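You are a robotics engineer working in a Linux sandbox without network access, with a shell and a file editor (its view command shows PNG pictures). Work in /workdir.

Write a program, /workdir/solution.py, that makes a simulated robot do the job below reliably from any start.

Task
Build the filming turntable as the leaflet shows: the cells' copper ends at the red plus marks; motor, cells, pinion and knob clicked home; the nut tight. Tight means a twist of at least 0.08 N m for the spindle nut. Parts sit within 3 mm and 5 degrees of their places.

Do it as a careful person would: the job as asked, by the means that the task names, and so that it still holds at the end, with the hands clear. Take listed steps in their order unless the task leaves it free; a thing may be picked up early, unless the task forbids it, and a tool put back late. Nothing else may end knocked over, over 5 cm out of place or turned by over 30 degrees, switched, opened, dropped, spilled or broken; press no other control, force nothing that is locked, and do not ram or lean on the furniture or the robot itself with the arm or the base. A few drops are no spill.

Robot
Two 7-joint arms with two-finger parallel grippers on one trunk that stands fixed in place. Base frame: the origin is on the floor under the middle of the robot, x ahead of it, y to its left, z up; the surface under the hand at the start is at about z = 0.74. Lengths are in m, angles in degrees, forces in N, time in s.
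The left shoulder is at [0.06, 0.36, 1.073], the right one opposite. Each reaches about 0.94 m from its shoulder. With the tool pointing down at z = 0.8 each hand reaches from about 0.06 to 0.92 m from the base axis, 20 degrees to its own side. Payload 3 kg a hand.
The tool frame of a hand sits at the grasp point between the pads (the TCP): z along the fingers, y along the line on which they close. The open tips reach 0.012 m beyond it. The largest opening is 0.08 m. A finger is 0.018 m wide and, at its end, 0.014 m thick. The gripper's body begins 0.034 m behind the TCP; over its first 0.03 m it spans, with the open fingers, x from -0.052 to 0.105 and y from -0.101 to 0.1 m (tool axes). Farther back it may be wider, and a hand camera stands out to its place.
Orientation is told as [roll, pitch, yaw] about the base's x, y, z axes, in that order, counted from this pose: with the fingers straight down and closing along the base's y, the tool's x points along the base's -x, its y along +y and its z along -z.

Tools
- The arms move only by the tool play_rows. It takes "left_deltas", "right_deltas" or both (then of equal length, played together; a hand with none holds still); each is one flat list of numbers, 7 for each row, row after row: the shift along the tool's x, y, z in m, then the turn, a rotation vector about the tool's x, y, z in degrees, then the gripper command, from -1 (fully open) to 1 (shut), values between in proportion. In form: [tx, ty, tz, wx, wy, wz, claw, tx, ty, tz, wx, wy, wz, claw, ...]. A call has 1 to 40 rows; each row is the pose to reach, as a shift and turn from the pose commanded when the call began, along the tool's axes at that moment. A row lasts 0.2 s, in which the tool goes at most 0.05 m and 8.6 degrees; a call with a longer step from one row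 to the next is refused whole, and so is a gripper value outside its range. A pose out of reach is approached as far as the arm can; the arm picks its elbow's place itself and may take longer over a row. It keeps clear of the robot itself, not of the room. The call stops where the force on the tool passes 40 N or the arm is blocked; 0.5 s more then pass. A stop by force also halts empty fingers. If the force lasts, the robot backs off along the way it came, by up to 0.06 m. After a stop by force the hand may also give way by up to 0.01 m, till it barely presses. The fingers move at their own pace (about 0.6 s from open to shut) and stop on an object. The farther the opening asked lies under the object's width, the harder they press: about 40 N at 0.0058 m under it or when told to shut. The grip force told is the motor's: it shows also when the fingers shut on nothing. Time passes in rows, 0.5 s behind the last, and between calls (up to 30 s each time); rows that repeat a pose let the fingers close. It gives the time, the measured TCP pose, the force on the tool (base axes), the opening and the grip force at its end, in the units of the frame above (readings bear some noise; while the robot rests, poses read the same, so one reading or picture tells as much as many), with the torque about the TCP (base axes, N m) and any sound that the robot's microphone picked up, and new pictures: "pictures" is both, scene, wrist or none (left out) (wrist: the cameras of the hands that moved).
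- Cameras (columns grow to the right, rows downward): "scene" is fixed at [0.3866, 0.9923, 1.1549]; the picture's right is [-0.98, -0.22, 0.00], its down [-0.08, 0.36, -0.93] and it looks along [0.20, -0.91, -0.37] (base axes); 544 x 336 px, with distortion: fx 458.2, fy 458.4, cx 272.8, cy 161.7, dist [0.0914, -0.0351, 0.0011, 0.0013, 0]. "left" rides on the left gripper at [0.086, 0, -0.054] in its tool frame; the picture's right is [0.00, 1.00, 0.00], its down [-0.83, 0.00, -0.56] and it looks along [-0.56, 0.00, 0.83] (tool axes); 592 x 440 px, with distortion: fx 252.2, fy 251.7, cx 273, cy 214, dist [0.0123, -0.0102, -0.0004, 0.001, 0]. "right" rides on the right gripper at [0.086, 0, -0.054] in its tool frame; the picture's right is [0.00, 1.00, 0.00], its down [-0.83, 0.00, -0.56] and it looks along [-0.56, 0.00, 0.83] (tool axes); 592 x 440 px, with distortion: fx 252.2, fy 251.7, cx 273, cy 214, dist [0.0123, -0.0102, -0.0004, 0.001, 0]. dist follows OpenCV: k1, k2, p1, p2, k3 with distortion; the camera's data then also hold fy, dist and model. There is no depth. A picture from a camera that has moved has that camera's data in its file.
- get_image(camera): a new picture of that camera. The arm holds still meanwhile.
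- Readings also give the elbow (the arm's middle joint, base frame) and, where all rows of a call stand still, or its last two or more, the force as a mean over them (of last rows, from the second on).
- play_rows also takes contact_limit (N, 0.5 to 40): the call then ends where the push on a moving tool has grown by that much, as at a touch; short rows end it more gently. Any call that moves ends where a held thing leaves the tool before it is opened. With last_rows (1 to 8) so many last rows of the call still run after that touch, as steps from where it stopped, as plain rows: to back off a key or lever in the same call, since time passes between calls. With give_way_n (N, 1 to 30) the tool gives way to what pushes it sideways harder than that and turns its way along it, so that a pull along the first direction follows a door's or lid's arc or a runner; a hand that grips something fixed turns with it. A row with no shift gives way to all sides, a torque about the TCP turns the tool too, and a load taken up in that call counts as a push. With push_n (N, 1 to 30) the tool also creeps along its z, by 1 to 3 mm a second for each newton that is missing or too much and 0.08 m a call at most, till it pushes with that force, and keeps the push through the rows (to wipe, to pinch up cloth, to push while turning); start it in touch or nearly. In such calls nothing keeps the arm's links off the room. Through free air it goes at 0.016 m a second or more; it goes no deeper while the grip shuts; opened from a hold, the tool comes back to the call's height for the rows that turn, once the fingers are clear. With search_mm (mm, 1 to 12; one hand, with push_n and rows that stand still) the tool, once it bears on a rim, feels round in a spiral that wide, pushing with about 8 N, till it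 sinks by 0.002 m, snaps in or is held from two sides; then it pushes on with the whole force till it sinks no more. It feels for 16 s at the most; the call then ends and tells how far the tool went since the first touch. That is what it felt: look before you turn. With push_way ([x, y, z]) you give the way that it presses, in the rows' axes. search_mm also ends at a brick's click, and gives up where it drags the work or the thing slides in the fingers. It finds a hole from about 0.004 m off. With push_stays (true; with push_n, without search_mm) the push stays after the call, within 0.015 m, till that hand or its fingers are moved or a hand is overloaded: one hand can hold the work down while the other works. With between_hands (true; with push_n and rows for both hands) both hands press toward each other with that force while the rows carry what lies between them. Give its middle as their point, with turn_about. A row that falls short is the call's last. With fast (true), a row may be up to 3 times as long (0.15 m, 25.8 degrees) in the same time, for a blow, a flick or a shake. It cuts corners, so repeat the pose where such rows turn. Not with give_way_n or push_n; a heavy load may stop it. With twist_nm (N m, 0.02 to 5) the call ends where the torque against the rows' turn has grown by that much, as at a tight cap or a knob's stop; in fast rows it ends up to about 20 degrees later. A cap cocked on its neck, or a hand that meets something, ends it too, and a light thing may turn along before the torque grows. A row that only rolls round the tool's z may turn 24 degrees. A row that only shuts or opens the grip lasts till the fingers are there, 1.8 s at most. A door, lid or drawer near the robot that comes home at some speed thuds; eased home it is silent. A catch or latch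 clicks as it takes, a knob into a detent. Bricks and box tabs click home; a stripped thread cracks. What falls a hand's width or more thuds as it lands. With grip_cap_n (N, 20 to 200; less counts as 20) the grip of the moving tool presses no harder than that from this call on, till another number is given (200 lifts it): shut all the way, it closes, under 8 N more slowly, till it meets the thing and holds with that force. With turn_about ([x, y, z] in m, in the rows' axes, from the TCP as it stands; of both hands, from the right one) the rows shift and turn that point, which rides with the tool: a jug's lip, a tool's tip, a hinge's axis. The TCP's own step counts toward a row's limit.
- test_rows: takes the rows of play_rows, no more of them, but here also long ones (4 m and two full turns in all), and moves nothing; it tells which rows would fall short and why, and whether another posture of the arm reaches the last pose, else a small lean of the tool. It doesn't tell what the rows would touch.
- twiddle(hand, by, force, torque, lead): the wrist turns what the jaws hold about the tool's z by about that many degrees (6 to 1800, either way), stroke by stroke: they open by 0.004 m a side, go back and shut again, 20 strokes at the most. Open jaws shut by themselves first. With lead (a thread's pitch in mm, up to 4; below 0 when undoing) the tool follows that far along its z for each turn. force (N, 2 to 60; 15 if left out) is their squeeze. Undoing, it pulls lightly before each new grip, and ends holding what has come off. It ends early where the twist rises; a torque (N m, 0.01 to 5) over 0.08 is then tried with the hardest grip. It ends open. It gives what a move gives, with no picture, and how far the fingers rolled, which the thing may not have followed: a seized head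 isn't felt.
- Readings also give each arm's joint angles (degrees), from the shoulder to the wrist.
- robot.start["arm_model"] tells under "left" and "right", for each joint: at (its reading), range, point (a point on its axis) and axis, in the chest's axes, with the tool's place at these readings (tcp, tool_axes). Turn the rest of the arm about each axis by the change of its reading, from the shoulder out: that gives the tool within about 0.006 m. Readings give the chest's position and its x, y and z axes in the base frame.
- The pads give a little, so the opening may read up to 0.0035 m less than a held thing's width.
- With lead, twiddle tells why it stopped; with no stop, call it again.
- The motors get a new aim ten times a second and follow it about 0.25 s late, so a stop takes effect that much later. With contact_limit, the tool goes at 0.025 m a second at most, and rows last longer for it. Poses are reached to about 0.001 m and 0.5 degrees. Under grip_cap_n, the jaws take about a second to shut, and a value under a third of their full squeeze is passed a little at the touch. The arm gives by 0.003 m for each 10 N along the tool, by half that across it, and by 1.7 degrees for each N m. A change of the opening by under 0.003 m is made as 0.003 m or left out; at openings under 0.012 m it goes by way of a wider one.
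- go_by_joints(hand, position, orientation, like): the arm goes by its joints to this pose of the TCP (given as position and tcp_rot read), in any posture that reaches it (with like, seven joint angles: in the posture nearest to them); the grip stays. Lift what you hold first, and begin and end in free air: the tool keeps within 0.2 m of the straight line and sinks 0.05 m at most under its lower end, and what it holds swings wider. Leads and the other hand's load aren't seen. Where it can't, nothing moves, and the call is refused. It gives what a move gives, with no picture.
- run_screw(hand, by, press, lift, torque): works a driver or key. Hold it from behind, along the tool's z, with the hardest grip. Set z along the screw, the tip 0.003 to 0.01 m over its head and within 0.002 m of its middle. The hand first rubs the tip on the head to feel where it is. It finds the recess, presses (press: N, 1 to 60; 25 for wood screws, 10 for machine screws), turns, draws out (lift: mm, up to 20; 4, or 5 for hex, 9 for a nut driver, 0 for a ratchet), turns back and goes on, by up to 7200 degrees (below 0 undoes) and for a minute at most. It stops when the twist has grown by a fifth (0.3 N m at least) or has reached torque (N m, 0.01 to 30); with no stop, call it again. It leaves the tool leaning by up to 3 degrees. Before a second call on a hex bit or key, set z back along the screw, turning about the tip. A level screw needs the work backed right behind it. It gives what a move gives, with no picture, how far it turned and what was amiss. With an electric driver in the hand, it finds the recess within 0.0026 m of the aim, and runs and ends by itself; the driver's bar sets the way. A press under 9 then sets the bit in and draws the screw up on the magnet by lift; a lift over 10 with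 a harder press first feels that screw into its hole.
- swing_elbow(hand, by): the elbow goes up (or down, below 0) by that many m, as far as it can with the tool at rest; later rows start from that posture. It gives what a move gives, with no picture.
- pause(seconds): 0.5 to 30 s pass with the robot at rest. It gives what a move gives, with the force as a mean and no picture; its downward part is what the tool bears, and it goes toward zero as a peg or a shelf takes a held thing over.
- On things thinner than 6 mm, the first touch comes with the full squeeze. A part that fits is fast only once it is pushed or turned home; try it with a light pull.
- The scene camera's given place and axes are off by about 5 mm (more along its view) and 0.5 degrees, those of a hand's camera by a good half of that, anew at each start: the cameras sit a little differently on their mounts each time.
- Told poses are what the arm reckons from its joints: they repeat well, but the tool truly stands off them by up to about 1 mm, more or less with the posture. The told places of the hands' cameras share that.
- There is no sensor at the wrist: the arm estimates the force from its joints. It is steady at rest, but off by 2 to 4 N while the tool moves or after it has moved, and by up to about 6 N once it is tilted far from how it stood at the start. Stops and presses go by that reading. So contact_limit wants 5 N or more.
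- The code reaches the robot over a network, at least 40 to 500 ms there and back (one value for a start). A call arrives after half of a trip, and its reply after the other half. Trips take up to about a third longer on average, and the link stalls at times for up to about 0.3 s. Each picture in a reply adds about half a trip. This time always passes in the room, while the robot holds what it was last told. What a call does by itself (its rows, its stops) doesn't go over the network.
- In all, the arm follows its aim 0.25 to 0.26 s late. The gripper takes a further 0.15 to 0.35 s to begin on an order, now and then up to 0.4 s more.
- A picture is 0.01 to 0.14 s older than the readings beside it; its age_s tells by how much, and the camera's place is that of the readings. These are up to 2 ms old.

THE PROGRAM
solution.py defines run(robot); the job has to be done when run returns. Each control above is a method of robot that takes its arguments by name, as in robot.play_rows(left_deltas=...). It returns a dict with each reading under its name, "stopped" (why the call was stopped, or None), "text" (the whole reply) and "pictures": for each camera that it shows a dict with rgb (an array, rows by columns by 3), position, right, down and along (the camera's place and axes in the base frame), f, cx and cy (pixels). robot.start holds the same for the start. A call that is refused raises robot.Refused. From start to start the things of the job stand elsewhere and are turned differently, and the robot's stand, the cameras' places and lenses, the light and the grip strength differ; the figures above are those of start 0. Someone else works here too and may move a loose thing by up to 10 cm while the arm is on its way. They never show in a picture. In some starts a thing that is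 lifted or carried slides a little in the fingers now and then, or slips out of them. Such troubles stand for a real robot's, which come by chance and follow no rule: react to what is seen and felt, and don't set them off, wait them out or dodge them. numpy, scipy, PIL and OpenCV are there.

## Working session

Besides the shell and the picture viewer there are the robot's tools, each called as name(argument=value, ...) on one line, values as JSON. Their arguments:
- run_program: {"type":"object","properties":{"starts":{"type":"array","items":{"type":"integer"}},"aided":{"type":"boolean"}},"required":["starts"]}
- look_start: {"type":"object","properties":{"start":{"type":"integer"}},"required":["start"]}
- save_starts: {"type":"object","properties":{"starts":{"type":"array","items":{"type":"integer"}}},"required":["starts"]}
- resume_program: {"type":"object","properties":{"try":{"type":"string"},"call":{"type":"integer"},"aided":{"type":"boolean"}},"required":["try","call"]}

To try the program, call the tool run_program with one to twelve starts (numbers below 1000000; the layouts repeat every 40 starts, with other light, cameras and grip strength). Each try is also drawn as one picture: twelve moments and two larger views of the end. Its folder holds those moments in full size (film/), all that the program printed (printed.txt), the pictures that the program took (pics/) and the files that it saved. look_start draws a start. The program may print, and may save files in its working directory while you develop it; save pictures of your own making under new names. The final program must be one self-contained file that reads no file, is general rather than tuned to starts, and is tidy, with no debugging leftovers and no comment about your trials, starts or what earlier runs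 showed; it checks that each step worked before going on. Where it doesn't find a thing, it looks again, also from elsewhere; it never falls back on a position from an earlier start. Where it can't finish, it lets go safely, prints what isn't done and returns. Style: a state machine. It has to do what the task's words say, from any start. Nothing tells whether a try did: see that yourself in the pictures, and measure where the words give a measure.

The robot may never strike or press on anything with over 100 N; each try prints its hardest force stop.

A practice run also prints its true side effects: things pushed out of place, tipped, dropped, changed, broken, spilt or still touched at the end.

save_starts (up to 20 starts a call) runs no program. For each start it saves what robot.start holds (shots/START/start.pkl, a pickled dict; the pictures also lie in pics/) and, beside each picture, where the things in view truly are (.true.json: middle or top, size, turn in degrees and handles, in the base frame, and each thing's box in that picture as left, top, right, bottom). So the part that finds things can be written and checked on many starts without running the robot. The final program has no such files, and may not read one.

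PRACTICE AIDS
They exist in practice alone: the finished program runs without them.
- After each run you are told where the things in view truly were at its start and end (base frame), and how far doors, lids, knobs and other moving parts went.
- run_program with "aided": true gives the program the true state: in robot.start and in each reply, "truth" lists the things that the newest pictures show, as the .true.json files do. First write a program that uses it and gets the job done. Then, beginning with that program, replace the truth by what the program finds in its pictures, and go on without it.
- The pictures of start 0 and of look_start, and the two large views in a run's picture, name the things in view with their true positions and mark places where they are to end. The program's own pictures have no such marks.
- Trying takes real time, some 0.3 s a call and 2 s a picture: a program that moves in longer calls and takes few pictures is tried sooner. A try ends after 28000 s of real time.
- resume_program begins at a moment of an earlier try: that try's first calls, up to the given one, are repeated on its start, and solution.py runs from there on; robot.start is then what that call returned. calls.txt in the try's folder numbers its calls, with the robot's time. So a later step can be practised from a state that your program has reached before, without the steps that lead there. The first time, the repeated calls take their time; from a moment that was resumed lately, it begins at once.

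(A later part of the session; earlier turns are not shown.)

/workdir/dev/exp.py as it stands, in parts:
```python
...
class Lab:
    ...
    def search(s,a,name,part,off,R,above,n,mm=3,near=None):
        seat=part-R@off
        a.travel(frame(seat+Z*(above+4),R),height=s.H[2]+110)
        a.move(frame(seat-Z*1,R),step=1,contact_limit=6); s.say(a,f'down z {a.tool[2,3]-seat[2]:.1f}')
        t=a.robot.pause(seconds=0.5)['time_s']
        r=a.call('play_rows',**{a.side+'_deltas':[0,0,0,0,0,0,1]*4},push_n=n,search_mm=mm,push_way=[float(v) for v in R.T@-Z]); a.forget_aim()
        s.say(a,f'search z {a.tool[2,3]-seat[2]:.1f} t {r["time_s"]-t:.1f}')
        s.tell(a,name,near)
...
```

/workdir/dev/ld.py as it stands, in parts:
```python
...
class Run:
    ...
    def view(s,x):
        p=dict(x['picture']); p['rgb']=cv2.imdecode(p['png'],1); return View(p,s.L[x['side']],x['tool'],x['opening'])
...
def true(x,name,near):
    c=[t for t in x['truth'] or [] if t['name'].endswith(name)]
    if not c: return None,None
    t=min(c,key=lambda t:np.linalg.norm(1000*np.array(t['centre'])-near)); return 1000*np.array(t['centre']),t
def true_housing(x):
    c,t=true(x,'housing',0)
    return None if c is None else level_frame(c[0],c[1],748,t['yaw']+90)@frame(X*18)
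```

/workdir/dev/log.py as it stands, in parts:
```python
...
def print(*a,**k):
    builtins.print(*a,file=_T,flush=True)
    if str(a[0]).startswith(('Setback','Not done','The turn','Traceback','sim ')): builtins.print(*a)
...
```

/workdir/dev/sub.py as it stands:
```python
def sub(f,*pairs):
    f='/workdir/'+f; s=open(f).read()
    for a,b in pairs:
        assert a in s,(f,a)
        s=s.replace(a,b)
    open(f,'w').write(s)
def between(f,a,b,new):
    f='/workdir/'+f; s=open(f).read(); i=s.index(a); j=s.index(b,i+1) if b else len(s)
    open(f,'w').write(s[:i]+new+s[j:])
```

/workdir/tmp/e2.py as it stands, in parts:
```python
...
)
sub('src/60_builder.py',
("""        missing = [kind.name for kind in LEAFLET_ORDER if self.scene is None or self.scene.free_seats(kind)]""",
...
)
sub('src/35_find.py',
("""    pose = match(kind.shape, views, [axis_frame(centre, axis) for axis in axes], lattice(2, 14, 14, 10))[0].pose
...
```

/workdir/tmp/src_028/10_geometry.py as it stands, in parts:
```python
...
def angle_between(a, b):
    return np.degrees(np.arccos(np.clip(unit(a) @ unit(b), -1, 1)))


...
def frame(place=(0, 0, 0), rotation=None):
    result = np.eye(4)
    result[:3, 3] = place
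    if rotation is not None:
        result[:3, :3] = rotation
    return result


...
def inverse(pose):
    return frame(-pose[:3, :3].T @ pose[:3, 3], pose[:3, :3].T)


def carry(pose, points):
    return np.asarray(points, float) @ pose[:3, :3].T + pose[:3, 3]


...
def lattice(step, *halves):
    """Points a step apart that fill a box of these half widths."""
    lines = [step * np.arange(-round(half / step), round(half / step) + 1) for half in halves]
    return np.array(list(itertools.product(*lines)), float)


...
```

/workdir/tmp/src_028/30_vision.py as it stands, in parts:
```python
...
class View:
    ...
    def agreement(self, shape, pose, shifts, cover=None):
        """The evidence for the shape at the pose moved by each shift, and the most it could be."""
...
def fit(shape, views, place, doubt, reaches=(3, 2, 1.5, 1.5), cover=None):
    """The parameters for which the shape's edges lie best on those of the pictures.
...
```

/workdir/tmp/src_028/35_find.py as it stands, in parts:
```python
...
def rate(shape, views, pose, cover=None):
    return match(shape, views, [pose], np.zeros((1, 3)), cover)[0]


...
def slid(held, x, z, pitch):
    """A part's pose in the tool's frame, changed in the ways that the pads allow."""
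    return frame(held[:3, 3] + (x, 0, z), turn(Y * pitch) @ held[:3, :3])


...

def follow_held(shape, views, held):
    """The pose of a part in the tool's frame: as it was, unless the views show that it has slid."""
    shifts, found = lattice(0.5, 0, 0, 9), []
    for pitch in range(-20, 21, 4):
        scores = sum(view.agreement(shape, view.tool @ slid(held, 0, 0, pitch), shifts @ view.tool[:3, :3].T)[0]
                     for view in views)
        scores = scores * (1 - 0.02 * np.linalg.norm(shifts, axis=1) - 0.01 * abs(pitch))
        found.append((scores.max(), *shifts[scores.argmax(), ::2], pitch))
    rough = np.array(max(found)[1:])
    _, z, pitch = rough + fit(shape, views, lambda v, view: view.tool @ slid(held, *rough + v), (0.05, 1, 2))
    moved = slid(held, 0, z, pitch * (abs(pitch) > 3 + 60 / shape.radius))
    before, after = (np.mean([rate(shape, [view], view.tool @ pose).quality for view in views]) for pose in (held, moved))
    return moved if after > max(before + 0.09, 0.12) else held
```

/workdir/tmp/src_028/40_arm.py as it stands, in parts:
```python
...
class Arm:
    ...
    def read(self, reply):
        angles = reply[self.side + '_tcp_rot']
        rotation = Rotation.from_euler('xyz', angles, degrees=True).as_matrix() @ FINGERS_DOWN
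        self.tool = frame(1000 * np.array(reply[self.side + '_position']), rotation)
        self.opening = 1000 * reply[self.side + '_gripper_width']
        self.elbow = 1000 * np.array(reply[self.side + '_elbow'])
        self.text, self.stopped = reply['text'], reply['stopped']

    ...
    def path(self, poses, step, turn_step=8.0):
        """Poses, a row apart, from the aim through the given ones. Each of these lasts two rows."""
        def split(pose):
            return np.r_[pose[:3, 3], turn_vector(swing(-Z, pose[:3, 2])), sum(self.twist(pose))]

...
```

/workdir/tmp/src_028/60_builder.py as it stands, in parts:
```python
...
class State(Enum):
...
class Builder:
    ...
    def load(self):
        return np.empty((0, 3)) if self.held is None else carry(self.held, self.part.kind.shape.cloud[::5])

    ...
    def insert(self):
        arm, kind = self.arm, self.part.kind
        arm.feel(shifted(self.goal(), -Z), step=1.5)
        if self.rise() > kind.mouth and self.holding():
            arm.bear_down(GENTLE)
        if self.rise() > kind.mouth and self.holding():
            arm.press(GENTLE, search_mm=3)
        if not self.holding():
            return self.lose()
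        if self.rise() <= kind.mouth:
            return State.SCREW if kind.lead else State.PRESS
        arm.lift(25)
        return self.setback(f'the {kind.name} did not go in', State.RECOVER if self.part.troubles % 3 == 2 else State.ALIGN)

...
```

```bash
cd /workdir && for s in 77 50; do echo == $s; grep -n -B6 -A6 -i "passed\|40 N\|MISHAP" runs/028_start$s/trace.txt | cut -c1-230 | head -60; done; ls runs/028_start77
```

```text
== 77
42-       {'contact_limit': 6}  F [-0.3 -0.6 -0.9] w 24.9 
43- 240 c144 PICK pinion held [0.4 0.  8.4] pitch -0.0 w 15.9 true [ 1.2 -0.9  9.2]
44- 248 c150 ALIGN pinion held [0.4 0.  8.4] pitch -0.0 w 15.9 true [ 1.7 -0.7  9.1] H [725.   47.  748.1] yaw 0.3 q 0.34 true [725.  46.] 0.0 REL [-0.4  0.3 -0.7] tilt 0
45-       {'contact_limit': 6}  rise 1.6 F [-0.8 -1.4  3.7] w 15.9 
46- 250 c151 INSERT pinion 
47-       {'push_n': 8}  rise 1.5 F [-0.8 -1.8  7.5] w 15.9 
48:       {'push_n': 24}  rise -0.6 F [-3.7 -3.2 14.1] w 15.9 the force on the tool passed its limit at 40 N (the readings are from after the stop)
49-       {'push_n': 4}  rise -0.7 F [-1.  -2.2  3.6] w 15.9 
50- 256 c154 PRESS pinion 
51-       {'contact_limit': 6}  F [ 0.1 -0.4 -0.1] w 9.9 touch
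52-       {'push_n': 24}  F [-2.9 -2.1 19.1] w 9.9 
53-       {'push_n': 30}  F [-0.3 -0.2 28.7] w 9.6  heard: snap
54-       {'push_n': 4}  F [3.2 1.4 7.8] w 9.9 
--
75- 363 c222 LOCATE roller [874.3 -53.8 756.2] tilt 90 yaw 153  err [0.3 1.2 0.2] true tilt 0 yaw -27.0
76- 363 c222 PLAN roller right cost 15.6 lean 40/40 STAGE w 18 in hand [-5.   0.   6.5]
77-       {'contact_limit': 6}  F [-1.5 -2.  -1.9] w 25.5 
78-       {'contact_limit': 6}  F [-0.3 -1.6 -0.1] w 25.5 
79- 375 c229 PICK roller held [-5.3  0.   6. ] pitch -0.1 w 16.2 true [-5.5  1.6  6.8]
80-       {}  rise 17.7 F [-0.5  1.5 -1. ] w 0.0 the held thing left the tool
81: 384 c233 SET_DOWN roller MISHAP at [ 620.2 -121.3  781.9] elbow [ 282.1 -172.9 1223. ]
82-Setback: the right hand did not get there: stopped in row 11 (right hand): the held thing left the tool; the commanded pose is now the measured one
83- 385 c234 RECOVER roller 
84- 409 c254 SURVEY roller H [724.8  47.6 747.6] yaw 0.3 board [753.9  47. ] pla[815 387] pli[869  71] rol[867 197] rol[ 619 -120] rol[818 187] nut[ 755 -287] kno[ 600 -235]
85-        errors pla 2 pli 2 rol 2 rol 1 rol 2 nut 1 kno 1
86- 420 c260 LOCATE roller [865.9 197.2 756. ] tilt 90 yaw 12  err [-0.1  1.2  0. ] true tilt 0 yaw -167.0
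87- 420 c260 PLAN roller left cost 11.6 lean 20/20 STAGE w 18 in hand [0. 0. 8.]
== 50
144-       {'contact_limit': 6}  rise -0.1 F [ 0.5 -0.3  0.8] w 24.8 touch
145- 825 c435 SET_DOWN nut 
146- 834 c441 LOCATE nut [579.6 -39.9 754. ] tilt 0 yaw 0  err [0.6 0.1 0. ] true tilt 0 yaw -170.0
147- 842 c444 PLAN nut left cost 2.0 lean 0/0 seat w 26 in hand [0.  0.  7.5]
148-       {'contact_limit': 6}  F [-0.5  1.4  0.7] w 33.8 
149-       {'contact_limit': 6}  F [-1.6  2.   2.4] w 34.0 
150:       {}  rise -56.5 F [-1.6  2.   3.6] w 25.0 the force on the tool passed its limit at 40 N (the readings are from after the stop)
151- 858 c454 PICK nut held [0.  0.  8.1] pitch -0.2 w 25.0 true [ 1.  -2.8  7.4]
152- 871 c461 ALIGN nut held [0.  0.  5.9] pitch -0.2 w 25.0 true [1.2 0.2 6.3] H [673.8  42.8 748.3] yaw -2.1 q 0.52 true [673.  44.] 0.0 REL [-0.2  0.8 -0.1] tilt 0
153-       {'contact_limit': 6}  rise 7.6 F [-1.1  1.2 -0.1] w 25.0 touch
154- 873 c462 INSERT nut 
155-       {'by': 900.0}  rise 4.8 F [-0.7  0.9 -0.5] w 40.1  fingers rolled: 900.0
156-       {'contact_limit': 6}  rise 4.8 F [-0.8  0.7 -0.5] w 40.1 
calls.txt
film
film.png
log.pkl
pics
printed.txt
solution.py
trace.txt
```

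```bash
cd /workdir && grep -h -i "Setback" runs/028_start*/trace.txt | sort | uniq -c | sort -rn; grep -n "roller" runs/028_start41/trace.txt | cut -c1-250 | head -50
```

```text
      3 Setback: the roller did not go in
      2 Setback: the roller is not where it was
      2 Setback: the right hand did not get there: stopped in row 11 (right hand): the held thing left the tool; the commanded pose is now the measured one
      1 Setback: the small gear is not where it was
      1 Setback: the roller is not between the fingers
      1 Setback: the plinth is not where it was
      1 Setback: the plinth does not sit right
      1 Setback: the nut is not fast
      1 Setback: the motor is not where it was
91: 465 c273 LOCATE roller [823.4  54.7 755.3] tilt 90 yaw -172  err [ 2.4  0.7 -0.7] true tilt 0 yaw -176.0
92: 465 c273 PLAN roller left cost 8.7 lean 15/15 seat w 16 in hand [0. 0. 8.]
95: 477 c280 PICK roller held [0.  0.  7.4] pitch -0.0 w 14.8 true [-2.7  1.2  6.7]
96: 492 c288 ALIGN roller held [0.  0.  4.7] pitch -11.4 w 14.8 true [-1.9  0.5  7.8] H [676.5  94.9 749. ] yaw -0.0 q 0.34 true [675.  96.] 0.0 REL [ 2.2  1.1 -1.7] tilt 13
100:Setback: the roller did not go in
101: 510 c292 INSERT roller 
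102: 518 c298 ALIGN roller held [0.  0.  4.7] pitch -11.4 w 14.8 true [-2.2  1.1  7.6] H [668.5  85.1 749.1] yaw 0.2 q 0.35 true [667.   86.3] 1.0 REL [ 2.4 -0.4 -1.7] tilt 12
106:Setback: the roller did not go in
107: 531 c302 INSERT roller 
108: 538 c308 ALIGN roller held [0.  0.  4.7] pitch -11.4 w 14.8 true [-1.8  0.5  8.4] H [669.6  91.3 749.1] yaw -1.7 q 0.32 true [668.   92.7] -1.0 REL [ 2.   0.5 -2.5] tilt 12
112:Setback: the roller did not go in
113: 549 c312 INSERT roller 
114: 550 c313 RECOVER roller 
116: 562 c319 SET_DOWN roller 
117: 567 c323 LOCATE roller [584.3 -63.2 756.1] tilt 90 yaw 137  err [ 0.3 -0.2  0.1] true tilt 0 yaw -42.0
118: 567 c323 PLAN roller left cost 2.1 lean 0/0 seat w 16 in hand [0. 0. 5.]
120: 576 c329 PICK roller held [0.6 0.  4.1] pitch -0.2 w 14.6 true [ 0.3 -0.1  5.1]
121: 585 c335 ALIGN roller held [0.6 0.  4.1] pitch -0.2 w 14.6 true [-0.4 -0.3  4.9] H [668.9  94.2 748.7] yaw -1.8 q 0.37 true [668.   92.7] -1.0 REL [-0.4 -1.4 -0.2] tilt 3
125: 594 c338 INSERT roller 
126: 594 c338 PRESS roller 
127: 601 c344 CHECK roller  H [668.8  94.1 748.8] yaw -1.7 q 0.38 true [668.   92.7] -1.0 | off [ 0.2 -0.8 -0.6] ang 0.6 q 0.31 true off [-1.7 -2.1 -0.9] tilt 0
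128: 607 c348 LOCATE roller [808.2 283.7 755.3] tilt 90 yaw 129  err [ 1.2  0.7 -0.7] true tilt 0 yaw -52.0
129: 607 c348 PLAN roller left cost 7.3 lean 0/0 STAGE w 22 in hand [-0.   0.   6.5]
132: 619 c355 PICK roller held [0.5 0.  5.9] pitch -0.0 w 20.7 true [-2.2 -0.3  5.6]
134: 631 c361 SET_DOWN roller 
135: 636 c365 LOCATE roller [582.1 -39.5 754.4] tilt 90 yaw -122  err [ 1.1 -0.5 -1.6] true tilt 0 yaw 59.0
136: 636 c365 PLAN roller left cost 2.7 lean 0/0 seat w 16 in hand [0.  0.  6.5]
139: 647 c373 PICK roller held [0.2 0.  6.5] pitch 0.1 w 14.8 true [-1.5 -2.   5.1]
140: 659 c380 ALIGN roller held [0.2 0.  6.5] pitch 0.1 w 14.8 true [-1.4  0.7  7.4] H [668.5  91.6 748.9] yaw -1.7 q 0.35 true [668.   92.7] -1.0 REL [ 1.5 -0.1 -0. ] tilt 1
144: 667 c383 INSERT roller 
145: 667 c383 PRESS roller 
146: 674 c389 CHECK roller  H [668.2  91.5 748.9] yaw -1.7 q 0.35 true [668.   92.7] -1.0 | off [-0.3 -0.5  0.2] ang 0.1 q 0.31 true off [-0.7 -0.3 -1. ] tilt 0
147: 681 c393 LOCATE roller [718.6 291.7 754.9] tilt 90 yaw -104  err [ 1.6 -0.3 -1.1] true tilt 0 yaw -104.0
148: 681 c393 PLAN roller left cost 5.6 lean 0/0 seat w 16 in hand [0.  0.  6.5]
151: 693 c400 PICK roller held [0.1 0.  6.8] pitch -0.1 w 14.8 true [-0.7 -0.9  5. ]
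152: 701 c406 ALIGN roller held [0.1 0.  5.8] pitch -0.1 w 14.8 true [-1.9  0.4  7.6] H [668.2  93.3 748.7] yaw -1.9 q 0.33 true [668.   92.7] -1.0 REL [ 1.9  0.  -1.2] tilt 2
156: 711 c409 INSERT roller 
158: 713 c410 PRESS roller 
159: 720 c416 CHECK roller  H [668.2  93.6 749. ] yaw -1.7 q 0.36 true [668.   92.7] -1.0 | off [-0.1  0.7  1. ] ang 0.5 q 0.29 true off [ 0.2  0.2 -0.8] tilt 1
```

```bash
cd /workdir && cat tmp/slides2.py; cat dev/ld.py; cat dev/sub.py; cat dev/build.sh
```

```text
exec(open('/workdir/dev/ld.py').read())
np.set_printoptions(precision=1,suppress=True,linewidth=220)
n=0
for d in sys.argv[1:]:
    r=Run(d)
    for i,x in enumerate(r.v):
        if x['state']=='ALIGN' and r.v[i-1]['state']=='PICK':
            p=r.v[i-1]; k=x['kind']; c0,t0=true(p,k,p['tool'][:3,3]); out=[]; n+=1
            g=[y for y in r.v[i:i+2] if y['step']==x['step']]
            for y in g:
                c,t=true(y,k,y['tool'][:3,3])
                if t and t0: out.append((carry(inverse(y['tool']),c)-x['held'][:3,3],t['tilt']))
            V=[r.view(y) for y in g]; H=follow_held(SH[k],V,x['held']); e=(H-x['held'])[:3,3]; pit=angle_between(H[:3,2],x['held'][:3,2])
            ev=lambda h:np.sum([np.array(v.agreement(SH[k],v.tool@h,np.zeros((1,3))),object) for v in V],axis=0)
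            a,b=ev(x['held']),ev(H)
            if out and (abs(np.mean([o[0][2] for o in out]))>1.6 or abs(e[2])>0 or pit>0.1): print(r.name[4:],int(x['t']),k,'true',*[o[0] for o in out],t0['tilt'],[o[1] for o in out],'lean %.0f/%.0f'%(angle_between(p['tool'][:3,2],-Z),angle_between(x['tool'][:3,2],-Z)),'est z %.1f pitch %.0f q %.2f -> %.2f'%(e[2],pit,a[0][0]/a[1],b[0][0]/b[1]))
print(n)
exec(open('/workdir/dev/vis.py').read())
class Run:
    def __init__(s,d):
        s.name=d.rstrip('/').split('/')[-1]; D=pickle.load(open(d+'/log.pkl','rb')); s.v=D['views']; s.board=D['board']; s.L={}
        for k,(e,w) in D['lens'].items(): s.L[k]=Lens(); s.L[k].error,s.L[k].white=e,w
    def view(s,x):
        p=dict(x['picture']); p['rgb']=cv2.imdecode(p['png'],1); return View(p,s.L[x['side']],x['tool'],x['opening'])
    def steps(s,*states):
        for _,g in itertools.groupby(s.v,key=lambda x:x['step']):
            g=list(g)
            if g[0]['state'] in states: yield g
    def scene(s,x):
        sc=Scene(s.board,x['housing'],[np.array([60,360,1073.]),np.array([60,-360,1073.])])
        for n,seat in x['built']:
            p=Part(KIND[n],None); sc.loose.append(p); sc.build(p,min((q for q in sc.seats if q.kind.name==n),key=lambda q:np.linalg.norm(q.pose-seat)))
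        return sc
def true(x,name,near):
    c=[t for t in x['truth'] or [] if t['name'].endswith(name)]
    if not c: return None,None
    t=min(c,key=lambda t:np.linalg.norm(1000*np.array(t['centre'])-near)); return 1000*np.array(t['centre']),t
def true_housing(x):
    c,t=true(x,'housing',0)
    return None if c is None else level_frame(c[0],c[1],748,t['yaw']+90)@frame(X*18)
def sub(f,*pairs):
    f='/workdir/'+f; s=open(f).read()
    for a,b in pairs:
        assert a in s,(f,a)
        s=s.replace(a,b)
    open(f,'w').write(s)
def between(f,a,b,new):
    f='/workdir/'+f; s=open(f).read(); i=s.index(a); j=s.index(b,i+1) if b else len(s)
    open(f,'w').write(s[:i]+new+s[j:])
#!/bin/bash
cd /workdir; cat src/*.py "$@" > solution.py; python3 -c "import ast;ast.parse(open('solution.py').read())"
```

```bash
cd /workdir && for f in runs/02[78]_start*/trace.txt; do python3 - "$f" <<'E'
import sys,re
f=sys.argv[1]; last=None
for l in open(f):
    m=re.search(r'(PICK|ALIGN) (.*?) held \[(.*?)\] pitch (\S+) w \S+ true \[(.*?)\](.*)',l)
    if not m: continue
    h=[float(x) for x in m[3].split()]; t=[float(x) for x in m[5].split()]
    if m[1]=='PICK': last=(h,float(m[4]),t)
    elif last and (abs(h[2]-last[0][2])>0.5 or abs(float(m[4])-last[1])>1 or abs(t[2]-last[2][2])>2.4):
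        print(f.split('/')[1],m[2],'est dz %.1f dp %.1f'%(h[2]-last[0][2],float(m[4])-last[1]),'true dx %.1f dz %.1f'%(t[0]-last[2][0],t[2]-last[2][2]),m[6].split('REL')[-1])
E
done
```

```text
027_start44 roller est dz 1.0 dp 0.0 true dx -0.4 dz -0.5  [-1.5 -0.4  1.4] tilt 2
027_start45 cell est dz -0.7 dp 0.0 true dx -0.8 dz -0.5  [-0.6  1.4  0.1] tilt 13
027_start45 roller est dz 1.2 dp 0.0 true dx 0.4 dz 0.3  [-0.5  0.   0.7] tilt 1
027_start45 roller est dz 1.0 dp 0.0 true dx 1.1 dz -0.3  [-2.2  0.1  1.4] tilt 2
027_start65 cell est dz -1.2 dp 0.0 true dx -0.6 dz -0.2  [ 1.5 -0.1 -1.4] tilt 7
027_start65 roller est dz 0.9 dp 0.0 true dx -0.6 dz 0.4  [-0.7  1.4  0.5] tilt 2
027_start71 roller est dz 0.9 dp 0.0 true dx 0.5 dz 0.5  [-2.2 -0.7  0.4] tilt 2
027_start71 platter est dz 0.7 dp 0.0 true dx 1.0 dz -0.8  [-0.2 -0.3  0.1] tilt 0
027_start71 nut est dz -1.0 dp 0.0 true dx 0.6 dz -0.6  [ 0.6 -0.5 -0.6] tilt 0
028_start41 cell est dz 0.7 dp 0.0 true dx -0.9 dz 1.5  [-2.3 -1.5  0.9] tilt 13
028_start41 small gear est dz 1.5 dp 0.0 true dx -0.5 dz 0.3  [-2.9  0.1  1.5] tilt 0
028_start41 roller est dz -2.7 dp -11.4 true dx 0.8 dz 1.1  [ 2.2  1.1 -1.7] tilt 13
028_start41 roller est dz -2.7 dp -11.4 true dx 0.5 dz 0.9  [ 2.4 -0.4 -1.7] tilt 12
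028_start41 roller est dz -2.7 dp -11.4 true dx 0.9 dz 1.7  [ 2.   0.5 -2.5] tilt 12
028_start41 roller est dz -1.0 dp 0.0 true dx -1.2 dz 2.6  [ 1.9  0.  -1.2] tilt 2
028_start41 plinth est dz -0.7 dp 0.0 true dx -1.3 dz -0.3  [ 1.  -0.  -0.3] tilt 1
028_start42 small gear est dz 0.9 dp 0.0 true dx 0.3 dz -0.1  [-1.2  0.6  1.1] tilt 1
028_start42 roller est dz 1.7 dp 0.0 true dx -2.8 dz 0.5  [-0.   0.5  0.7] tilt 2
028_start43 motor est dz 2.8 dp 0.0 true dx -0.7 dz 4.2  [-0.6 -0.3 -0.2] tilt 0
028_start43 roller est dz 1.2 dp 0.0 true dx -0.3 dz -0.4  [-1.9 -0.1  1.4] tilt 1
028_start50 large gear est dz 1.3 dp 0.0 true dx -0.2 dz 0.8  [-0.8 -0.7  0.4] tilt 0
028_start50 nut est dz -2.2 dp 0.0 true dx 0.2 dz -1.1  [-0.2  0.8 -0.1] tilt 0
028_start55 cell est dz -1.3 dp 0.0 true dx 0.4 dz -0.9  [ 1.  -0.7 -0.5] tilt 11
028_start56 roller est dz -2.2 dp 0.0 true dx -1.0 dz -0.7  [ 1.9 -0.3 -1.7] tilt 0
028_start56 knob est dz -1.8 dp 0.0 true dx -0.2 dz -0.1  [ 1.8 -0.1 -2.1] tilt 0
028_start77 cell est dz 0.7 dp 0.0 true dx -0.8 dz 0.8  [-2.4 -0.9  1.5] tilt 10
028_start77 small gear est dz 1.0 dp 0.0 true dx 0.3 dz 0.0  [-0.1 -0.   0.5] tilt 0
028_start77 plinth est dz 1.1 dp 0.0 true dx -0.2 dz 0.1  [-1.   1.   0.8] tilt 0
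028_start78 roller est dz 0.8 dp 0.0 true dx -0.6 dz 1.1  [-0.9 -0.2 -0.2] tilt 0
```

```bash
cd /workdir && cat dev/vis.py | head -30; cat > tmp/relx.py <<'E'
exec(open('/workdir/dev/ld.py').read())
np.set_printoptions(precision=1,suppress=True,linewidth=220)
rows=[]
for d in sys.argv[1:]:
    r=Run(d)
    for i,x in enumerate(r.v):
        if x['state']=='ALIGN' and r.v[i-1]['state']=='PICK':
            p=r.v[i-1]; k=x['kind']; held=x['held']
            g=[y for y in r.v[i:i+2] if y['step']==x['step']]
            if len(g)<2 or i+2>=len(r.v): continue
            V=[r.view(y) for y in g]
            c,t=true(g[1],k,g[1]['tool'][:3,3]); TH=true_housing(g[1])
            if t is None or TH is None: continue
            H=r.v[i+2]['housing'] if r.v[i+2]['state'] in('CHECK','ALIGN') else None
            if H is None: continue
            T=inverse(H)@g[1]['tool']; rel=T[:3,:3].T@((T@held)[:3,3]-carry(inverse(TH),c))
            sh=SH[k]
            dz=fit(sh,V,lambda v,view:view.tool@slid(held,0,v[0],0),(2,))[0]
            pv=r.view(p)
            c0,t0=true(p,k,p['tool'][:3,3])
            tr=carry(inverse(g[1]['tool']),c)-held[:3,3]
            rows.append((r.name,k,dz,*rel,*tr,x['side']))
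pickle.dump(rows,open('/workdir/tmp/relx.pkl','wb'))
E
time python3 tmp/relx.py runs/02[78]_start*; python3 - <<'E'
import pickle,numpy as np
R=pickle.load(open('/workdir/tmp/relx.pkl','rb'))
ks=sorted(set(r[1] for r in R))
for k in ks+['all']:
    A=np.array([r[2:9] for r in R if r[1]==k or k=='all'])
    A=A[np.abs(A[:,0])<2.6]
    print('%-11s n %3d dz %.2f+-%.2f relx %.2f+-%.2f rely %.2f+-%.2f relz %.2f+-%.2f slope x %.2f z %.2f corr %.2f'%(k,len(A),A[:,0].mean(),A[:,0].std(),A[:,1].mean(),A[:,1].std(),A[:,2].mean(),A[:,2].std(),A[:,3].mean(),A[:,3].std(),np.polyfit(A[:,0],A[:,1],1)[0],np.polyfit(A[:,0],A[:,3],1)[0],np.corrcoef(A[:,0],A[:,1])[0,1]))
E
```

```text
import sys,glob,pickle,time; sys.path.insert(0,'/workdir/dev')
exec(''.join(open(f).read() for f in sorted(glob.glob('/workdir/src/*.py'))))
from util import grid
np.set_printoptions(precision=2,suppress=True,linewidth=200)
RUNS=sorted(glob.glob('/workdir/runs/*/data.pkl'))
KIND={k.name:k for k in LEAFLET_ORDER}; SH={n:k.shape for n,k in KIND.items()}
def loadrun(f,cal=False):
    d=pickle.load(open(f,'rb')); L={'left':Lens(),'right':Lens()}
    if cal:
        for s,(e,w) in pickle.load(open(f.replace('data.pkl','cal.pkl'),'rb'))['lens'].items(): L[s].error,L[s].white=e,w
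    for x in d: x['view']=View(x['picture'],L[x['side']],x['tool'],x['opening']); del x['picture']
    return d,L
def truth(d,name):
    for x in d:
        for t in x['truth']:
            if name in t['name']: return np.array(t['centre'])*1000,t
def overlay(view,things,centre=None,half=None,size=300,mask=False):
    if centre is None: c=np.array([view.size[0]/2,view.size[1]/2]); half=view.size[0]/2
    else: c=view.pixels(np.array(centre)); half=half*view.focal[0]/carry(inverse(view.pose),centre)[2]
    k=size/(2*half); h=size if centre is not None else int(size*view.size[1]/view.size[0])
    M=np.array([[-k,0,size/2+k*c[0]],[0,-k,h/2+k*c[1]]])
    img=view.image*(0.6+0.4*view.clear[...,None]) if mask else view.image
    im=cv2.warpAffine(img,M,(size,h),flags=cv2.INTER_CUBIC)
    im=(im*min(2.0,235/max(np.percentile(im,99),1))).clip(0,255).astype(np.uint8)
    for shape,pose in things:
        p,_=shape.edges(carry(inverse(pose),view.eye))
        for q in view.pixels(carry(pose,p))@M[:,:2].T+M[:,2]:
            if abs(q).max()<5000: cv2.circle(im,(int(q[0]*16),int(q[1]*16)),10,(255,255,0),-1,cv2.LINE_AA,4)
    return im
cell        n  32 dz -0.20+-0.44 relx -0.36+-1.00 rely -0.66+-1.10 relz 0.16+-0.48 slope x -1.29 z -0.12 corr -0.57
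knob        n  16 dz -0.08+-0.21 relx -0.08+-0.65 rely 0.26+-0.56 relz -0.10+-0.43 slope x -1.28 z -0.85 corr -0.41
large gear  n  16 dz 0.11+-0.45 relx 0.01+-0.63 rely 0.38+-0.57 relz 0.08+-0.82 slope x -0.70 z -0.16 corr -0.50
motor       n  16 dz -0.09+-0.36 relx -0.12+-0.67 rely -0.31+-0.44 relz 0.20+-0.97 slope x -0.46 z -1.26 corr -0.25
nut         n  16 dz -0.22+-0.54 relx -0.58+-0.58 rely 0.19+-0.53 relz 0.30+-0.65 slope x -0.32 z -0.84 corr -0.30
pinion      n  16 dz 0.01+-0.37 relx -0.31+-0.53 rely 0.02+-0.67 relz -0.28+-0.53 slope x -0.81 z -0.87 corr -0.57
platter     n  16 dz 0.12+-0.28 relx 0.48+-0.75 rely -0.74+-0.95 relz -0.66+-0.71 slope x -1.58 z 0.52 corr -0.58
plinth      n  17 dz -0.00+-0.38 relx -0.51+-0.90 rely -0.10+-0.67 relz 0.26+-0.46 slope x -1.41 z -0.35 corr -0.59
roller      n  49 dz -0.08+-0.54 relx 0.09+-1.12 rely -0.44+-0.92 relz -0.11+-0.54 slope x -1.25 z -0.24 corr -0.60
small gear  n  16 dz 0.01+-0.57 relx 0.07+-1.21 rely 0.16+-0.74 relz -0.14+-0.55 slope x -1.30 z -0.11 corr -0.62
all         n 210 dz -0.06+-0.46 relx -0.11+-0.94 rely -0.21+-0.89 relz -0.03+-0.66 slope x -0.94 z -0.40 corr -0.46
real	0m9.930s
user	0m11.329s
sys	0m0.634s
```

```bash
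cd /workdir && cat > tmp/relx2.py <<'E'
exec(open('/workdir/dev/ld.py').read())
np.set_printoptions(precision=1,suppress=True,linewidth=220)
rows=[]
for d in sys.argv[1:]:
    r=Run(d); C=pickle.load(open(d+'/log.pkl','rb'))['calls']
    for i,x in enumerate(r.v):
        if x['state']=='ALIGN' and r.v[i-1]['state']=='PICK':
            p=r.v[i-1]; k=x['kind']; held=x['held']
            g=[y for y in r.v[i:i+2] if y['step']==x['step']]
            if len(g)<2 or i+2>=len(r.v): continue
            V=[r.view(y) for y in g]
            c,t=true(g[1],k,g[1]['tool'][:3,3]); TH=true_housing(g[1])
            if t is None or TH is None: continue
            H=r.v[i+2]['housing'] if r.v[i+2]['state'] in('CHECK','ALIGN') else None
            if H is None: continue
            T=inverse(H)@g[1]['tool']; rel=T[:3,:3].T@((T@held)[:3,3]-carry(inverse(TH),c))
            sh=SH[k]
            dx=fit(sh,V,lambda v,view:view.tool@slid(held,v[0],0,0),(2,))[0]
            cs=[c for c in C if c[3]>p['t'] and c[3]<=x['t'] and c[-1]=='PICK']
            before=cs[-2][4] if len(cs)>1 else p['tool']; after=cs[-1][4]
            mv=(inverse(before)@after)[:3,3]
            pv=r.view(p); world=before@held
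            dx0=fit(sh,[pv],lambda v,view:before@slid(held,v[0],0,0),(2,))[0]
            dx1=fit(sh,V[:1],lambda v,view:view.tool@slid(held,v[0],0,0),(2,))[0]
            dx2=fit(sh,V[1:],lambda v,view:view.tool@slid(held,v[0],0,0),(2,))[0]
            rows.append((r.name,k,dx,*rel,*mv,dx0,dx1,dx2,len(cs)))
pickle.dump(rows,open('/workdir/tmp/relx.pkl','wb'))
E
time python3 tmp/relx2.py runs/02[78]_start*; python3 - <<'E'
import pickle,numpy as np
np.set_printoptions(precision=2,suppress=True,linewidth=220)
R=pickle.load(open('/workdir/tmp/relx.pkl','rb'))
A=np.array([r[2:] for r in R]); A=A[np.abs(A[:,0])<3]
print('dx relx rely relz mvx mvy mvz dx0 dx1 dx2 n'); print(A.mean(0)); print(A.std(0)); print(np.corrcoef(A.T))
for k in sorted(set(r[1] for r in R))+['all']:
    A=np.array([r[2:] for r in R if r[1]==k or k=='all']); A=A[np.abs(A[:,0])<3]
    print('%-11s'%k,[round(float(np.sqrt(np.mean((A[:,1]+g*A[:,0])**2))),2) for g in (0,0.5,0.7,1)],round(float(np.sqrt(np.mean((A[:,1]-A[:,4])**2))),2))
E
```

```text
dx relx rely relz mvx mvy mvz dx0 dx1 dx2 n
[-0.1  -0.11 -0.21 -0.03  0.01  0.   -0.02 -0.02 -0.1  -0.04  1.13]
[0.64 0.94 0.89 0.66 0.16 0.2  0.22 0.17 0.62 0.64 0.35]
[[ 1.   -0.5   0.   -0.2  -0.09 -0.01 -0.29  0.24  0.91  0.79  0.01]
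 [-0.5   1.   -0.02 -0.24  0.16  0.12  0.03 -0.12 -0.43 -0.45  0.  ]
 [ 0.   -0.02  1.    0.07 -0.08  0.07 -0.17  0.02  0.02 -0.04 -0.  ]
 [-0.2  -0.24  0.07  1.   -0.05 -0.05  0.23 -0.02 -0.15 -0.2   0.16]
 [-0.09  0.16 -0.08 -0.05  1.    0.21  0.05 -0.04 -0.09 -0.02  0.12]
 [-0.01  0.12  0.07 -0.05  0.21  1.   -0.07 -0.06  0.01  0.05  0.12]
 [-0.29  0.03 -0.17  0.23  0.05 -0.07  1.   -0.11 -0.3  -0.33 -0.12]
 [ 0.24 -0.12  0.02 -0.02 -0.04 -0.06 -0.11  1.    0.19  0.15 -0.02]
 [ 0.91 -0.43  0.02 -0.15 -0.09  0.01 -0.3   0.19  1.    0.65  0.08]
 [ 0.79 -0.45 -0.04 -0.2  -0.02  0.05 -0.33  0.15  0.65  1.    0.11]
 [ 0.01  0.   -0.    0.16  0.12  0.12 -0.12 -0.02  0.08  0.11  1.  ]]
cell        [1.06, 0.98, 0.99, 1.06] 1.04
knob        [0.65, 0.62, 0.63, 0.66] 0.66
large gear  [0.63, 0.55, 0.56, 0.61] 0.69
motor       [0.68, 0.68, 0.7, 0.74] 0.71
nut         [0.82, 0.9, 0.96, 1.07] 0.81
pinion      [0.62, 0.54, 0.56, 0.62] 0.56
platter     [0.89, 0.88, 0.87, 0.87] 0.89
plinth      [1.03, 0.84, 0.78, 0.72] 1.05
roller      [1.12, 0.95, 0.91, 0.9] 1.09
small gear  [1.21, 1.0, 0.94, 0.9] 1.19
all         [0.95, 0.85, 0.84, 0.86] 0.94
real	0m15.602s
user	0m17.184s
sys	0m0.766s
```

```bash
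cd /workdir && python3 - <<'E'
import sys; sys.path.insert(0,'dev')
from sub import *
between('src/35_find.py','def follow_held',None,'''def follow_held(shape, views, held):
    """The pose of a part in the tool's frame. The pads may have nudged it; a slide has to show clearly."""
    def fitted(start, doubt):
        return start + fit(shape, views, lambda v, view: view.tool @ slid(held, *start + v), doubt)

    def quality(pose):
        return np.mean([rate(shape, [view], view.tool @ pose).quality for view in views])

    shifts, found = lattice(0.5, 0, 0, 9), []
    for pitch in range(-20, 21, 4):
        scores = sum(view.agreement(shape, view.tool @ slid(held, 0, 0, pitch), shifts @ view.tool[:3, :3].T)[0]
                     for view in views)
        scores = scores * (1 - 0.02 * np.linalg.norm(shifts, axis=1) - 0.01 * abs(pitch))
        found.append((scores.max(), *shifts[scores.argmax(), ::2], pitch))
    _, z, pitch = fitted(np.array(max(found)[1:]), (0.05, 1, 2))
    moved = slid(held, 0, z, pitch * (abs(pitch) > 3 + 60 / shape.radius))
    x = np.clip(fitted(np.zeros(3), (1.5, 0.05, 0.05))[0], -2.5, 2.5)
    if quality(moved) > max(quality(held) + 0.09, quality(slid(held, x, 0, 0)) + 0.05, 0.12):
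        return moved
    return slid(held, 0.7 * x, 0, 0)


''')
sub('src/60_builder.py',("State.RECOVER if self.part.troubles % 3 == 2 else State.ALIGN","State.RECOVER if self.part.troubles % 2 else State.ALIGN"))
E
cat > tmp/relx3.py <<'E'
exec(open('/workdir/dev/ld.py').read())
np.set_printoptions(precision=1,suppress=True,linewidth=220)
rows=[]
for d in sys.argv[1:]:
    r=Run(d)
    for i,x in enumerate(r.v):
        if x['state']=='ALIGN' and r.v[i-1]['state']=='PICK':
            p=r.v[i-1]; k=x['kind']; held=x['held']
            g=[y for y in r.v[i:i+2] if y['step']==x['step']]
            if len(g)<2 or i+2>=len(r.v): continue
            V=[r.view(y) for y in g]
            c,t=true(g[1],k,g[1]['tool'][:3,3]); TH=true_housing(g[1])
            if t is None or TH is None: continue
            H=r.v[i+2]['housing'] if r.v[i+2]['state'] in('CHECK','ALIGN') else None
            if H is None: continue
            T=inverse(H)@g[1]['tool']; rel=lambda held:T[:3,:3].T@((T@held)[:3,3]-carry(inverse(TH),c))
            h2=follow_held(SH[k],V,held); e=(h2-held)[:3,3]; pit=angle_between(h2[:3,2],held[:3,2])
            if abs(e[2])>0 or pit>.1 or abs(rel(h2)[0])>1.9 or abs(rel(h2)[2])>1.9: print(r.name,k,'est',e,'pitch %.0f'%pit,'rel',rel(held),'->',rel(h2))
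            rows.append((*rel(held),*rel(h2)))
print(np.sqrt(np.mean(np.array(rows)**2,0)).round(2).tolist(),len(rows))
E
time python3 tmp/relx3.py runs/02[1-8]_start*/ 2>&1 | tail -40
```

```text
021_start32 platter est [-0.4  0.   0. ] pitch 0 rel [ 2.7 -0.9 -0.6] -> [ 2.3 -0.9 -0.6]
021_start8 platter est [0.3 0.  0. ] pitch 0 rel [ 1.3 -0.7 -2. ] -> [ 1.6 -0.7 -2. ]
Traceback (most recent call last):
  File "/workdir/tmp/relx3.py", line 5, in <module>
    r=Run(d)
  File "<string>", line 4, in __init__
FileNotFoundError: [Errno 2] No such file or directory: 'runs/022_start8//log.pkl'
real	0m12.136s
user	0m11.884s
sys	0m0.658s
```

```bash
cd /workdir && time python3 tmp/relx3.py $(for f in runs/02[1-8]_start*/log.pkl; do dirname $f; done) 2>&1 | tail -50
```

```text
021_start32 platter est [-0.4  0.   0. ] pitch 0 rel [ 2.7 -0.9 -0.6] -> [ 2.3 -0.9 -0.6]
021_start8 platter est [0.3 0.  0. ] pitch 0 rel [ 1.3 -0.7 -2. ] -> [ 1.6 -0.7 -2. ]
023_start40 cell est [ 0.   0.  -1.7] pitch 0 rel [ 2.  -0.9 -0.1] -> [ 2.  -0.9 -1.8]
023_start47 cell est [-0.4  0.   0. ] pitch 0 rel [ 0.2 -0.8 -2.1] -> [-0.2 -0.8 -2.1]
023_start47 cell est [0.  0.  3.2] pitch 0 rel [-0.7 -1.1 -2.2] -> [-0.7 -1.1  0.9]
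023_start49 cell est [0.3 0.  0. ] pitch 0 rel [-2.3 -1.5  0.4] -> [-2.  -1.5  0.4]
023_start49 cell est [-0.2  0.   0. ] pitch 0 rel [-2.1 -1.8  0.8] -> [-2.3 -1.8  0.8]
023_start49 pinion est [0.1 0.  0. ] pitch 0 rel [ 0.1 -0.1 -2. ] -> [ 0.2 -0.1 -2. ]
023_start49 knob est [0.  0.  2.5] pitch 0 rel [-1.1  2.1 -2.4] -> [-1.1  2.1  0.1]
023_start71 cell est [ 0.   0.  -1.8] pitch 0 rel [-1.3 -0.9  2.9] -> [-1.3 -0.9  1.1]
023_start71 roller est [0.3 0.  0. ] pitch 0 rel [-2.8 -0.3  0.4] -> [-2.5 -0.3  0.4]
023_start71 roller est [-0.4  0.   0. ] pitch 0 rel [ 2.4 -1.2 -0. ] -> [ 2.  -1.2 -0. ]
023_start71 platter est [-0.2  0.   0. ] pitch 0 rel [ 2.6 -1.1 -0.7] -> [ 2.4 -1.1 -0.7]
023_start79 nut est [-1.3  0.   0. ] pitch 0 rel [-2.   0.5  1.2] -> [-3.3  0.5  1.2]
027_start45 roller est [0.  0.  1.1] pitch 0 rel [-2.2  0.1  0.3] -> [-2.2  0.1  1.4]
027_start53 roller est [0.2 0.  0. ] pitch 0 rel [ 1.8 -0.8 -0.1] -> [ 2.  -0.8 -0.1]
027_start53 platter est [0.3 0.  0. ] pitch 0 rel [ 0.9 -1.8 -2. ] -> [ 1.2 -1.8 -2. ]
027_start71 platter est [0.  0.  0.7] pitch 0 rel [-0.2 -0.3 -0.6] -> [-0.2 -0.3  0.1]
028_start41 roller est [ 0.   0.  -2.7] pitch 11 rel [2.2 1.1 1. ] -> [ 2.2  1.1 -1.7]
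028_start42 roller est [0.  0.  1.6] pitch 0 rel [-0.   0.5 -0.9] -> [-0.   0.5  0.7]
028_start43 motor est [0.  0.  2.8] pitch 0 rel [-0.6 -0.3 -3. ] -> [-0.6 -0.3 -0.2]
028_start50 nut est [ 0.   0.  -2.2] pitch 0 rel [-0.2  0.8  2.1] -> [-0.2  0.8 -0.1]
028_start56 roller est [ 0.   0.  -2.2] pitch 0 rel [ 1.9 -0.3  0.5] -> [ 1.9 -0.3 -1.7]
028_start56 knob est [ 0.   0.  -1.8] pitch 0 rel [ 1.8 -0.1 -0.3] -> [ 1.8 -0.1 -2.1]
028_start56 platter est [-0.1  0.   0. ] pitch 0 rel [ 1.3 -1.4 -1.9] -> [ 1.2 -1.4 -1.9]
028_start78 large gear est [0.3 0.  0. ] pitch 0 rel [-0.6  1.   2.7] -> [-0.3  1.   2.7]
[0.94, 0.89, 0.72, 0.86, 0.89, 0.68] 338
real	1m12.258s
user	1m10.752s
sys	0m3.840s
```

```bash
cd /workdir && python3 - <<'E'
import sys; sys.path.insert(0,'dev')
from sub import *
between('src/35_find.py','def follow_held',None,'''def follow_held(shape, views, held):
    """The pose of a part in the tool's frame, where it may have slid or tipped.

    The camera sees a slide along the fingers much like a shift across them. Small ones are
    taken to be across; a large one, or the tipping of a long part, has to show clearly.
    """
    def quality(pose):
        return np.mean([rate(shape, [view], view.tool @ pose).quality for view in views])

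    shifts, found = lattice(0.5, 0, 0, 9), []
    for pitch in range(-20, 21, 4) if shape.radius > 20 else (0,):
        scores = sum(view.agreement(shape, view.tool @ slid(held, 0, 0, pitch), shifts @ view.tool[:3, :3].T)[0]
                     for view in views)
        scores = scores * (1 - 0.02 * np.linalg.norm(shifts, axis=1) - 0.01 * abs(pitch))
        found.append((scores.max(), *shifts[scores.argmax(), ::2], pitch))
    rough, doubt = np.array(max(found)[1:]), (0.05, 1, 2 if shape.radius > 20 else 0.05)
    _, z, pitch = rough + fit(shape, views, lambda v, view: view.tool @ slid(held, *rough + v), doubt)
    tipped = abs(pitch) > 3 + 60 / shape.radius
    if abs(z) < 2.3 and not tipped:
        return slid(held, 0.8 * z, 0, 0)
    moved = slid(held, 0, z, pitch * tipped)
    return moved if quality(moved) > max(quality(held) + 0.09, 0.12) else held


''')
E
time python3 tmp/relx3.py $(for f in runs/02[1-8]_start*/log.pkl; do dirname $f; done) 2>&1 | tail -50
```

```text
021_start32 platter est [0.3 0.  0. ] pitch 0 rel [ 2.7 -0.9 -0.6] -> [ 3.  -0.9 -0.6]
021_start8 platter est [1.2 0.  0. ] pitch 0 rel [ 1.3 -0.7 -2. ] -> [ 2.4 -0.7 -2. ]
023_start47 cell est [1.2 0.  0. ] pitch 0 rel [ 0.2 -0.8 -2.1] -> [ 1.4 -0.8 -2.1]
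023_start47 cell est [0.  0.  3.2] pitch 0 rel [-0.7 -1.1 -2.2] -> [-0.7 -1.1  0.9]
023_start49 cell est [0.3 0.  0. ] pitch 0 rel [-2.3 -1.5  0.4] -> [-2.  -1.5  0.4]
023_start49 cell est [0.2 0.  0. ] pitch 0 rel [-2.1 -1.8  0.8] -> [-2.  -1.8  0.8]
023_start49 pinion est [0.1 0.  0. ] pitch 0 rel [ 0.1 -0.1 -2. ] -> [ 0.2 -0.1 -2. ]
023_start49 knob est [0.  0.  2.5] pitch 0 rel [-1.1  2.1 -2.4] -> [-1.1  2.1  0.1]
023_start71 cell est [-1.5  0.   0. ] pitch 0 rel [-1.3 -0.9  2.9] -> [-2.8 -0.9  2.9]
023_start71 roller est [0.4 0.  0. ] pitch 0 rel [-2.8 -0.3  0.4] -> [-2.4 -0.3  0.4]
023_start71 roller est [1.2 0.  0. ] pitch 0 rel [ 2.4 -1.2 -0. ] -> [ 3.6 -1.2 -0. ]
023_start71 platter est [-0.2  0.   0. ] pitch 0 rel [ 2.6 -1.1 -0.7] -> [ 2.4 -1.1 -0.7]
023_start79 nut est [-0.9  0.   0. ] pitch 0 rel [-2.   0.5  1.2] -> [-2.8  0.5  1.2]
027_start45 platter est [0.4 0.  0. ] pitch 0 rel [ 1.6  0.5 -1.2] -> [ 2.1  0.5 -1.2]
027_start53 platter est [1. 0. 0.] pitch 0 rel [ 0.9 -1.8 -2. ] -> [ 2.  -1.8 -2. ]
027_start71 cell est [-1.3  0.   0. ] pitch 0 rel [-0.7 -0.3  1.2] -> [-2.  -0.3  1.2]
028_start41 roller est [0. 0. 0.] pitch 0 rel [2.2 1.1 1. ] -> [2.2 1.1 1. ]
028_start41 plinth est [0.1 0.  0. ] pitch 0 rel [-2.3 -0.8  0. ] -> [-2.2 -0.8  0. ]
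028_start43 motor est [0.  0.  3.1] pitch 0 rel [-0.6 -0.3 -3. ] -> [-0.6 -0.3  0.1]
028_start50 nut est [-1.8  0.   0. ] pitch 0 rel [-0.2  0.8  2.1] -> [-1.9  0.8  2.1]
028_start55 platter est [1.3 0.  0. ] pitch 0 rel [ 0.6  0.4 -0.5] -> [ 1.9  0.4 -0.5]
028_start56 platter est [1.2 0.  0. ] pitch 0 rel [ 1.3 -1.4 -1.9] -> [ 2.4 -1.4 -1.9]
028_start78 large gear est [-1.4  0.   0. ] pitch 0 rel [-0.6  1.   2.7] -> [-2.1  1.   2.7]
[0.94, 0.89, 0.72, 0.9, 0.89, 0.68] 338
real	0m54.210s
user	0m53.295s
sys	0m3.134s
```

```bash
cd /workdir && python3 - <<'E'
import sys; sys.path.insert(0,'dev')
from sub import *
between('src/35_find.py','def follow_held',None,'''def follow_held(shape, views, held):
    """The pose of a part in the tool's frame: as it was, unless the views show that it has slid."""
    def quality(pose):
        return np.mean([rate(shape, [view], view.tool @ pose).quality for view in views])

    shifts, found = lattice(0.5, 0, 0, 9), []
    shows_pitch = shape.radius > 14
    for pitch in range(-20, 21, 4) if shows_pitch else (0,):
        scores = sum(view.agreement(shape, view.tool @ slid(held, 0, 0, pitch), shifts @ view.tool[:3, :3].T)[0]
                     for view in views)
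        scores = scores * (1 - 0.02 * np.linalg.norm(shifts, axis=1) - 0.01 * abs(pitch))
        found.append((scores.max(), *shifts[scores.argmax(), ::2], pitch))
    rough, doubt = np.array(max(found)[1:]), (0.05, 1, 2 if shows_pitch else 0.05)
    _, z, pitch = rough + fit(shape, views, lambda v, view: view.tool @ slid(held, *rough + v), doubt)
    moved = slid(held, 0, z, pitch * (abs(pitch) > 3 + 60 / shape.radius))
    return moved if quality(moved) > max(quality(held) + 0.09, 0.12) else held


''')
E
python3 -c "
exec(open('/workdir/dev/vis.py').read())
print({k:round(s.radius,1) for k,s in SH.items()})"; dev/build.sh dev/log.py
```

```text
{'motor': np.float64(18.9), 'cell': np.float64(25.0), 'pinion': np.float64(10.1), 'small gear': np.float64(15.5), 'large gear': np.float64(31.0), 'roller': np.float64(11.2), 'knob': np.float64(13.6), 'platter': np.float64(92.3), 'nut': np.float64(14.5), 'plinth': np.float64(32.2)}
```

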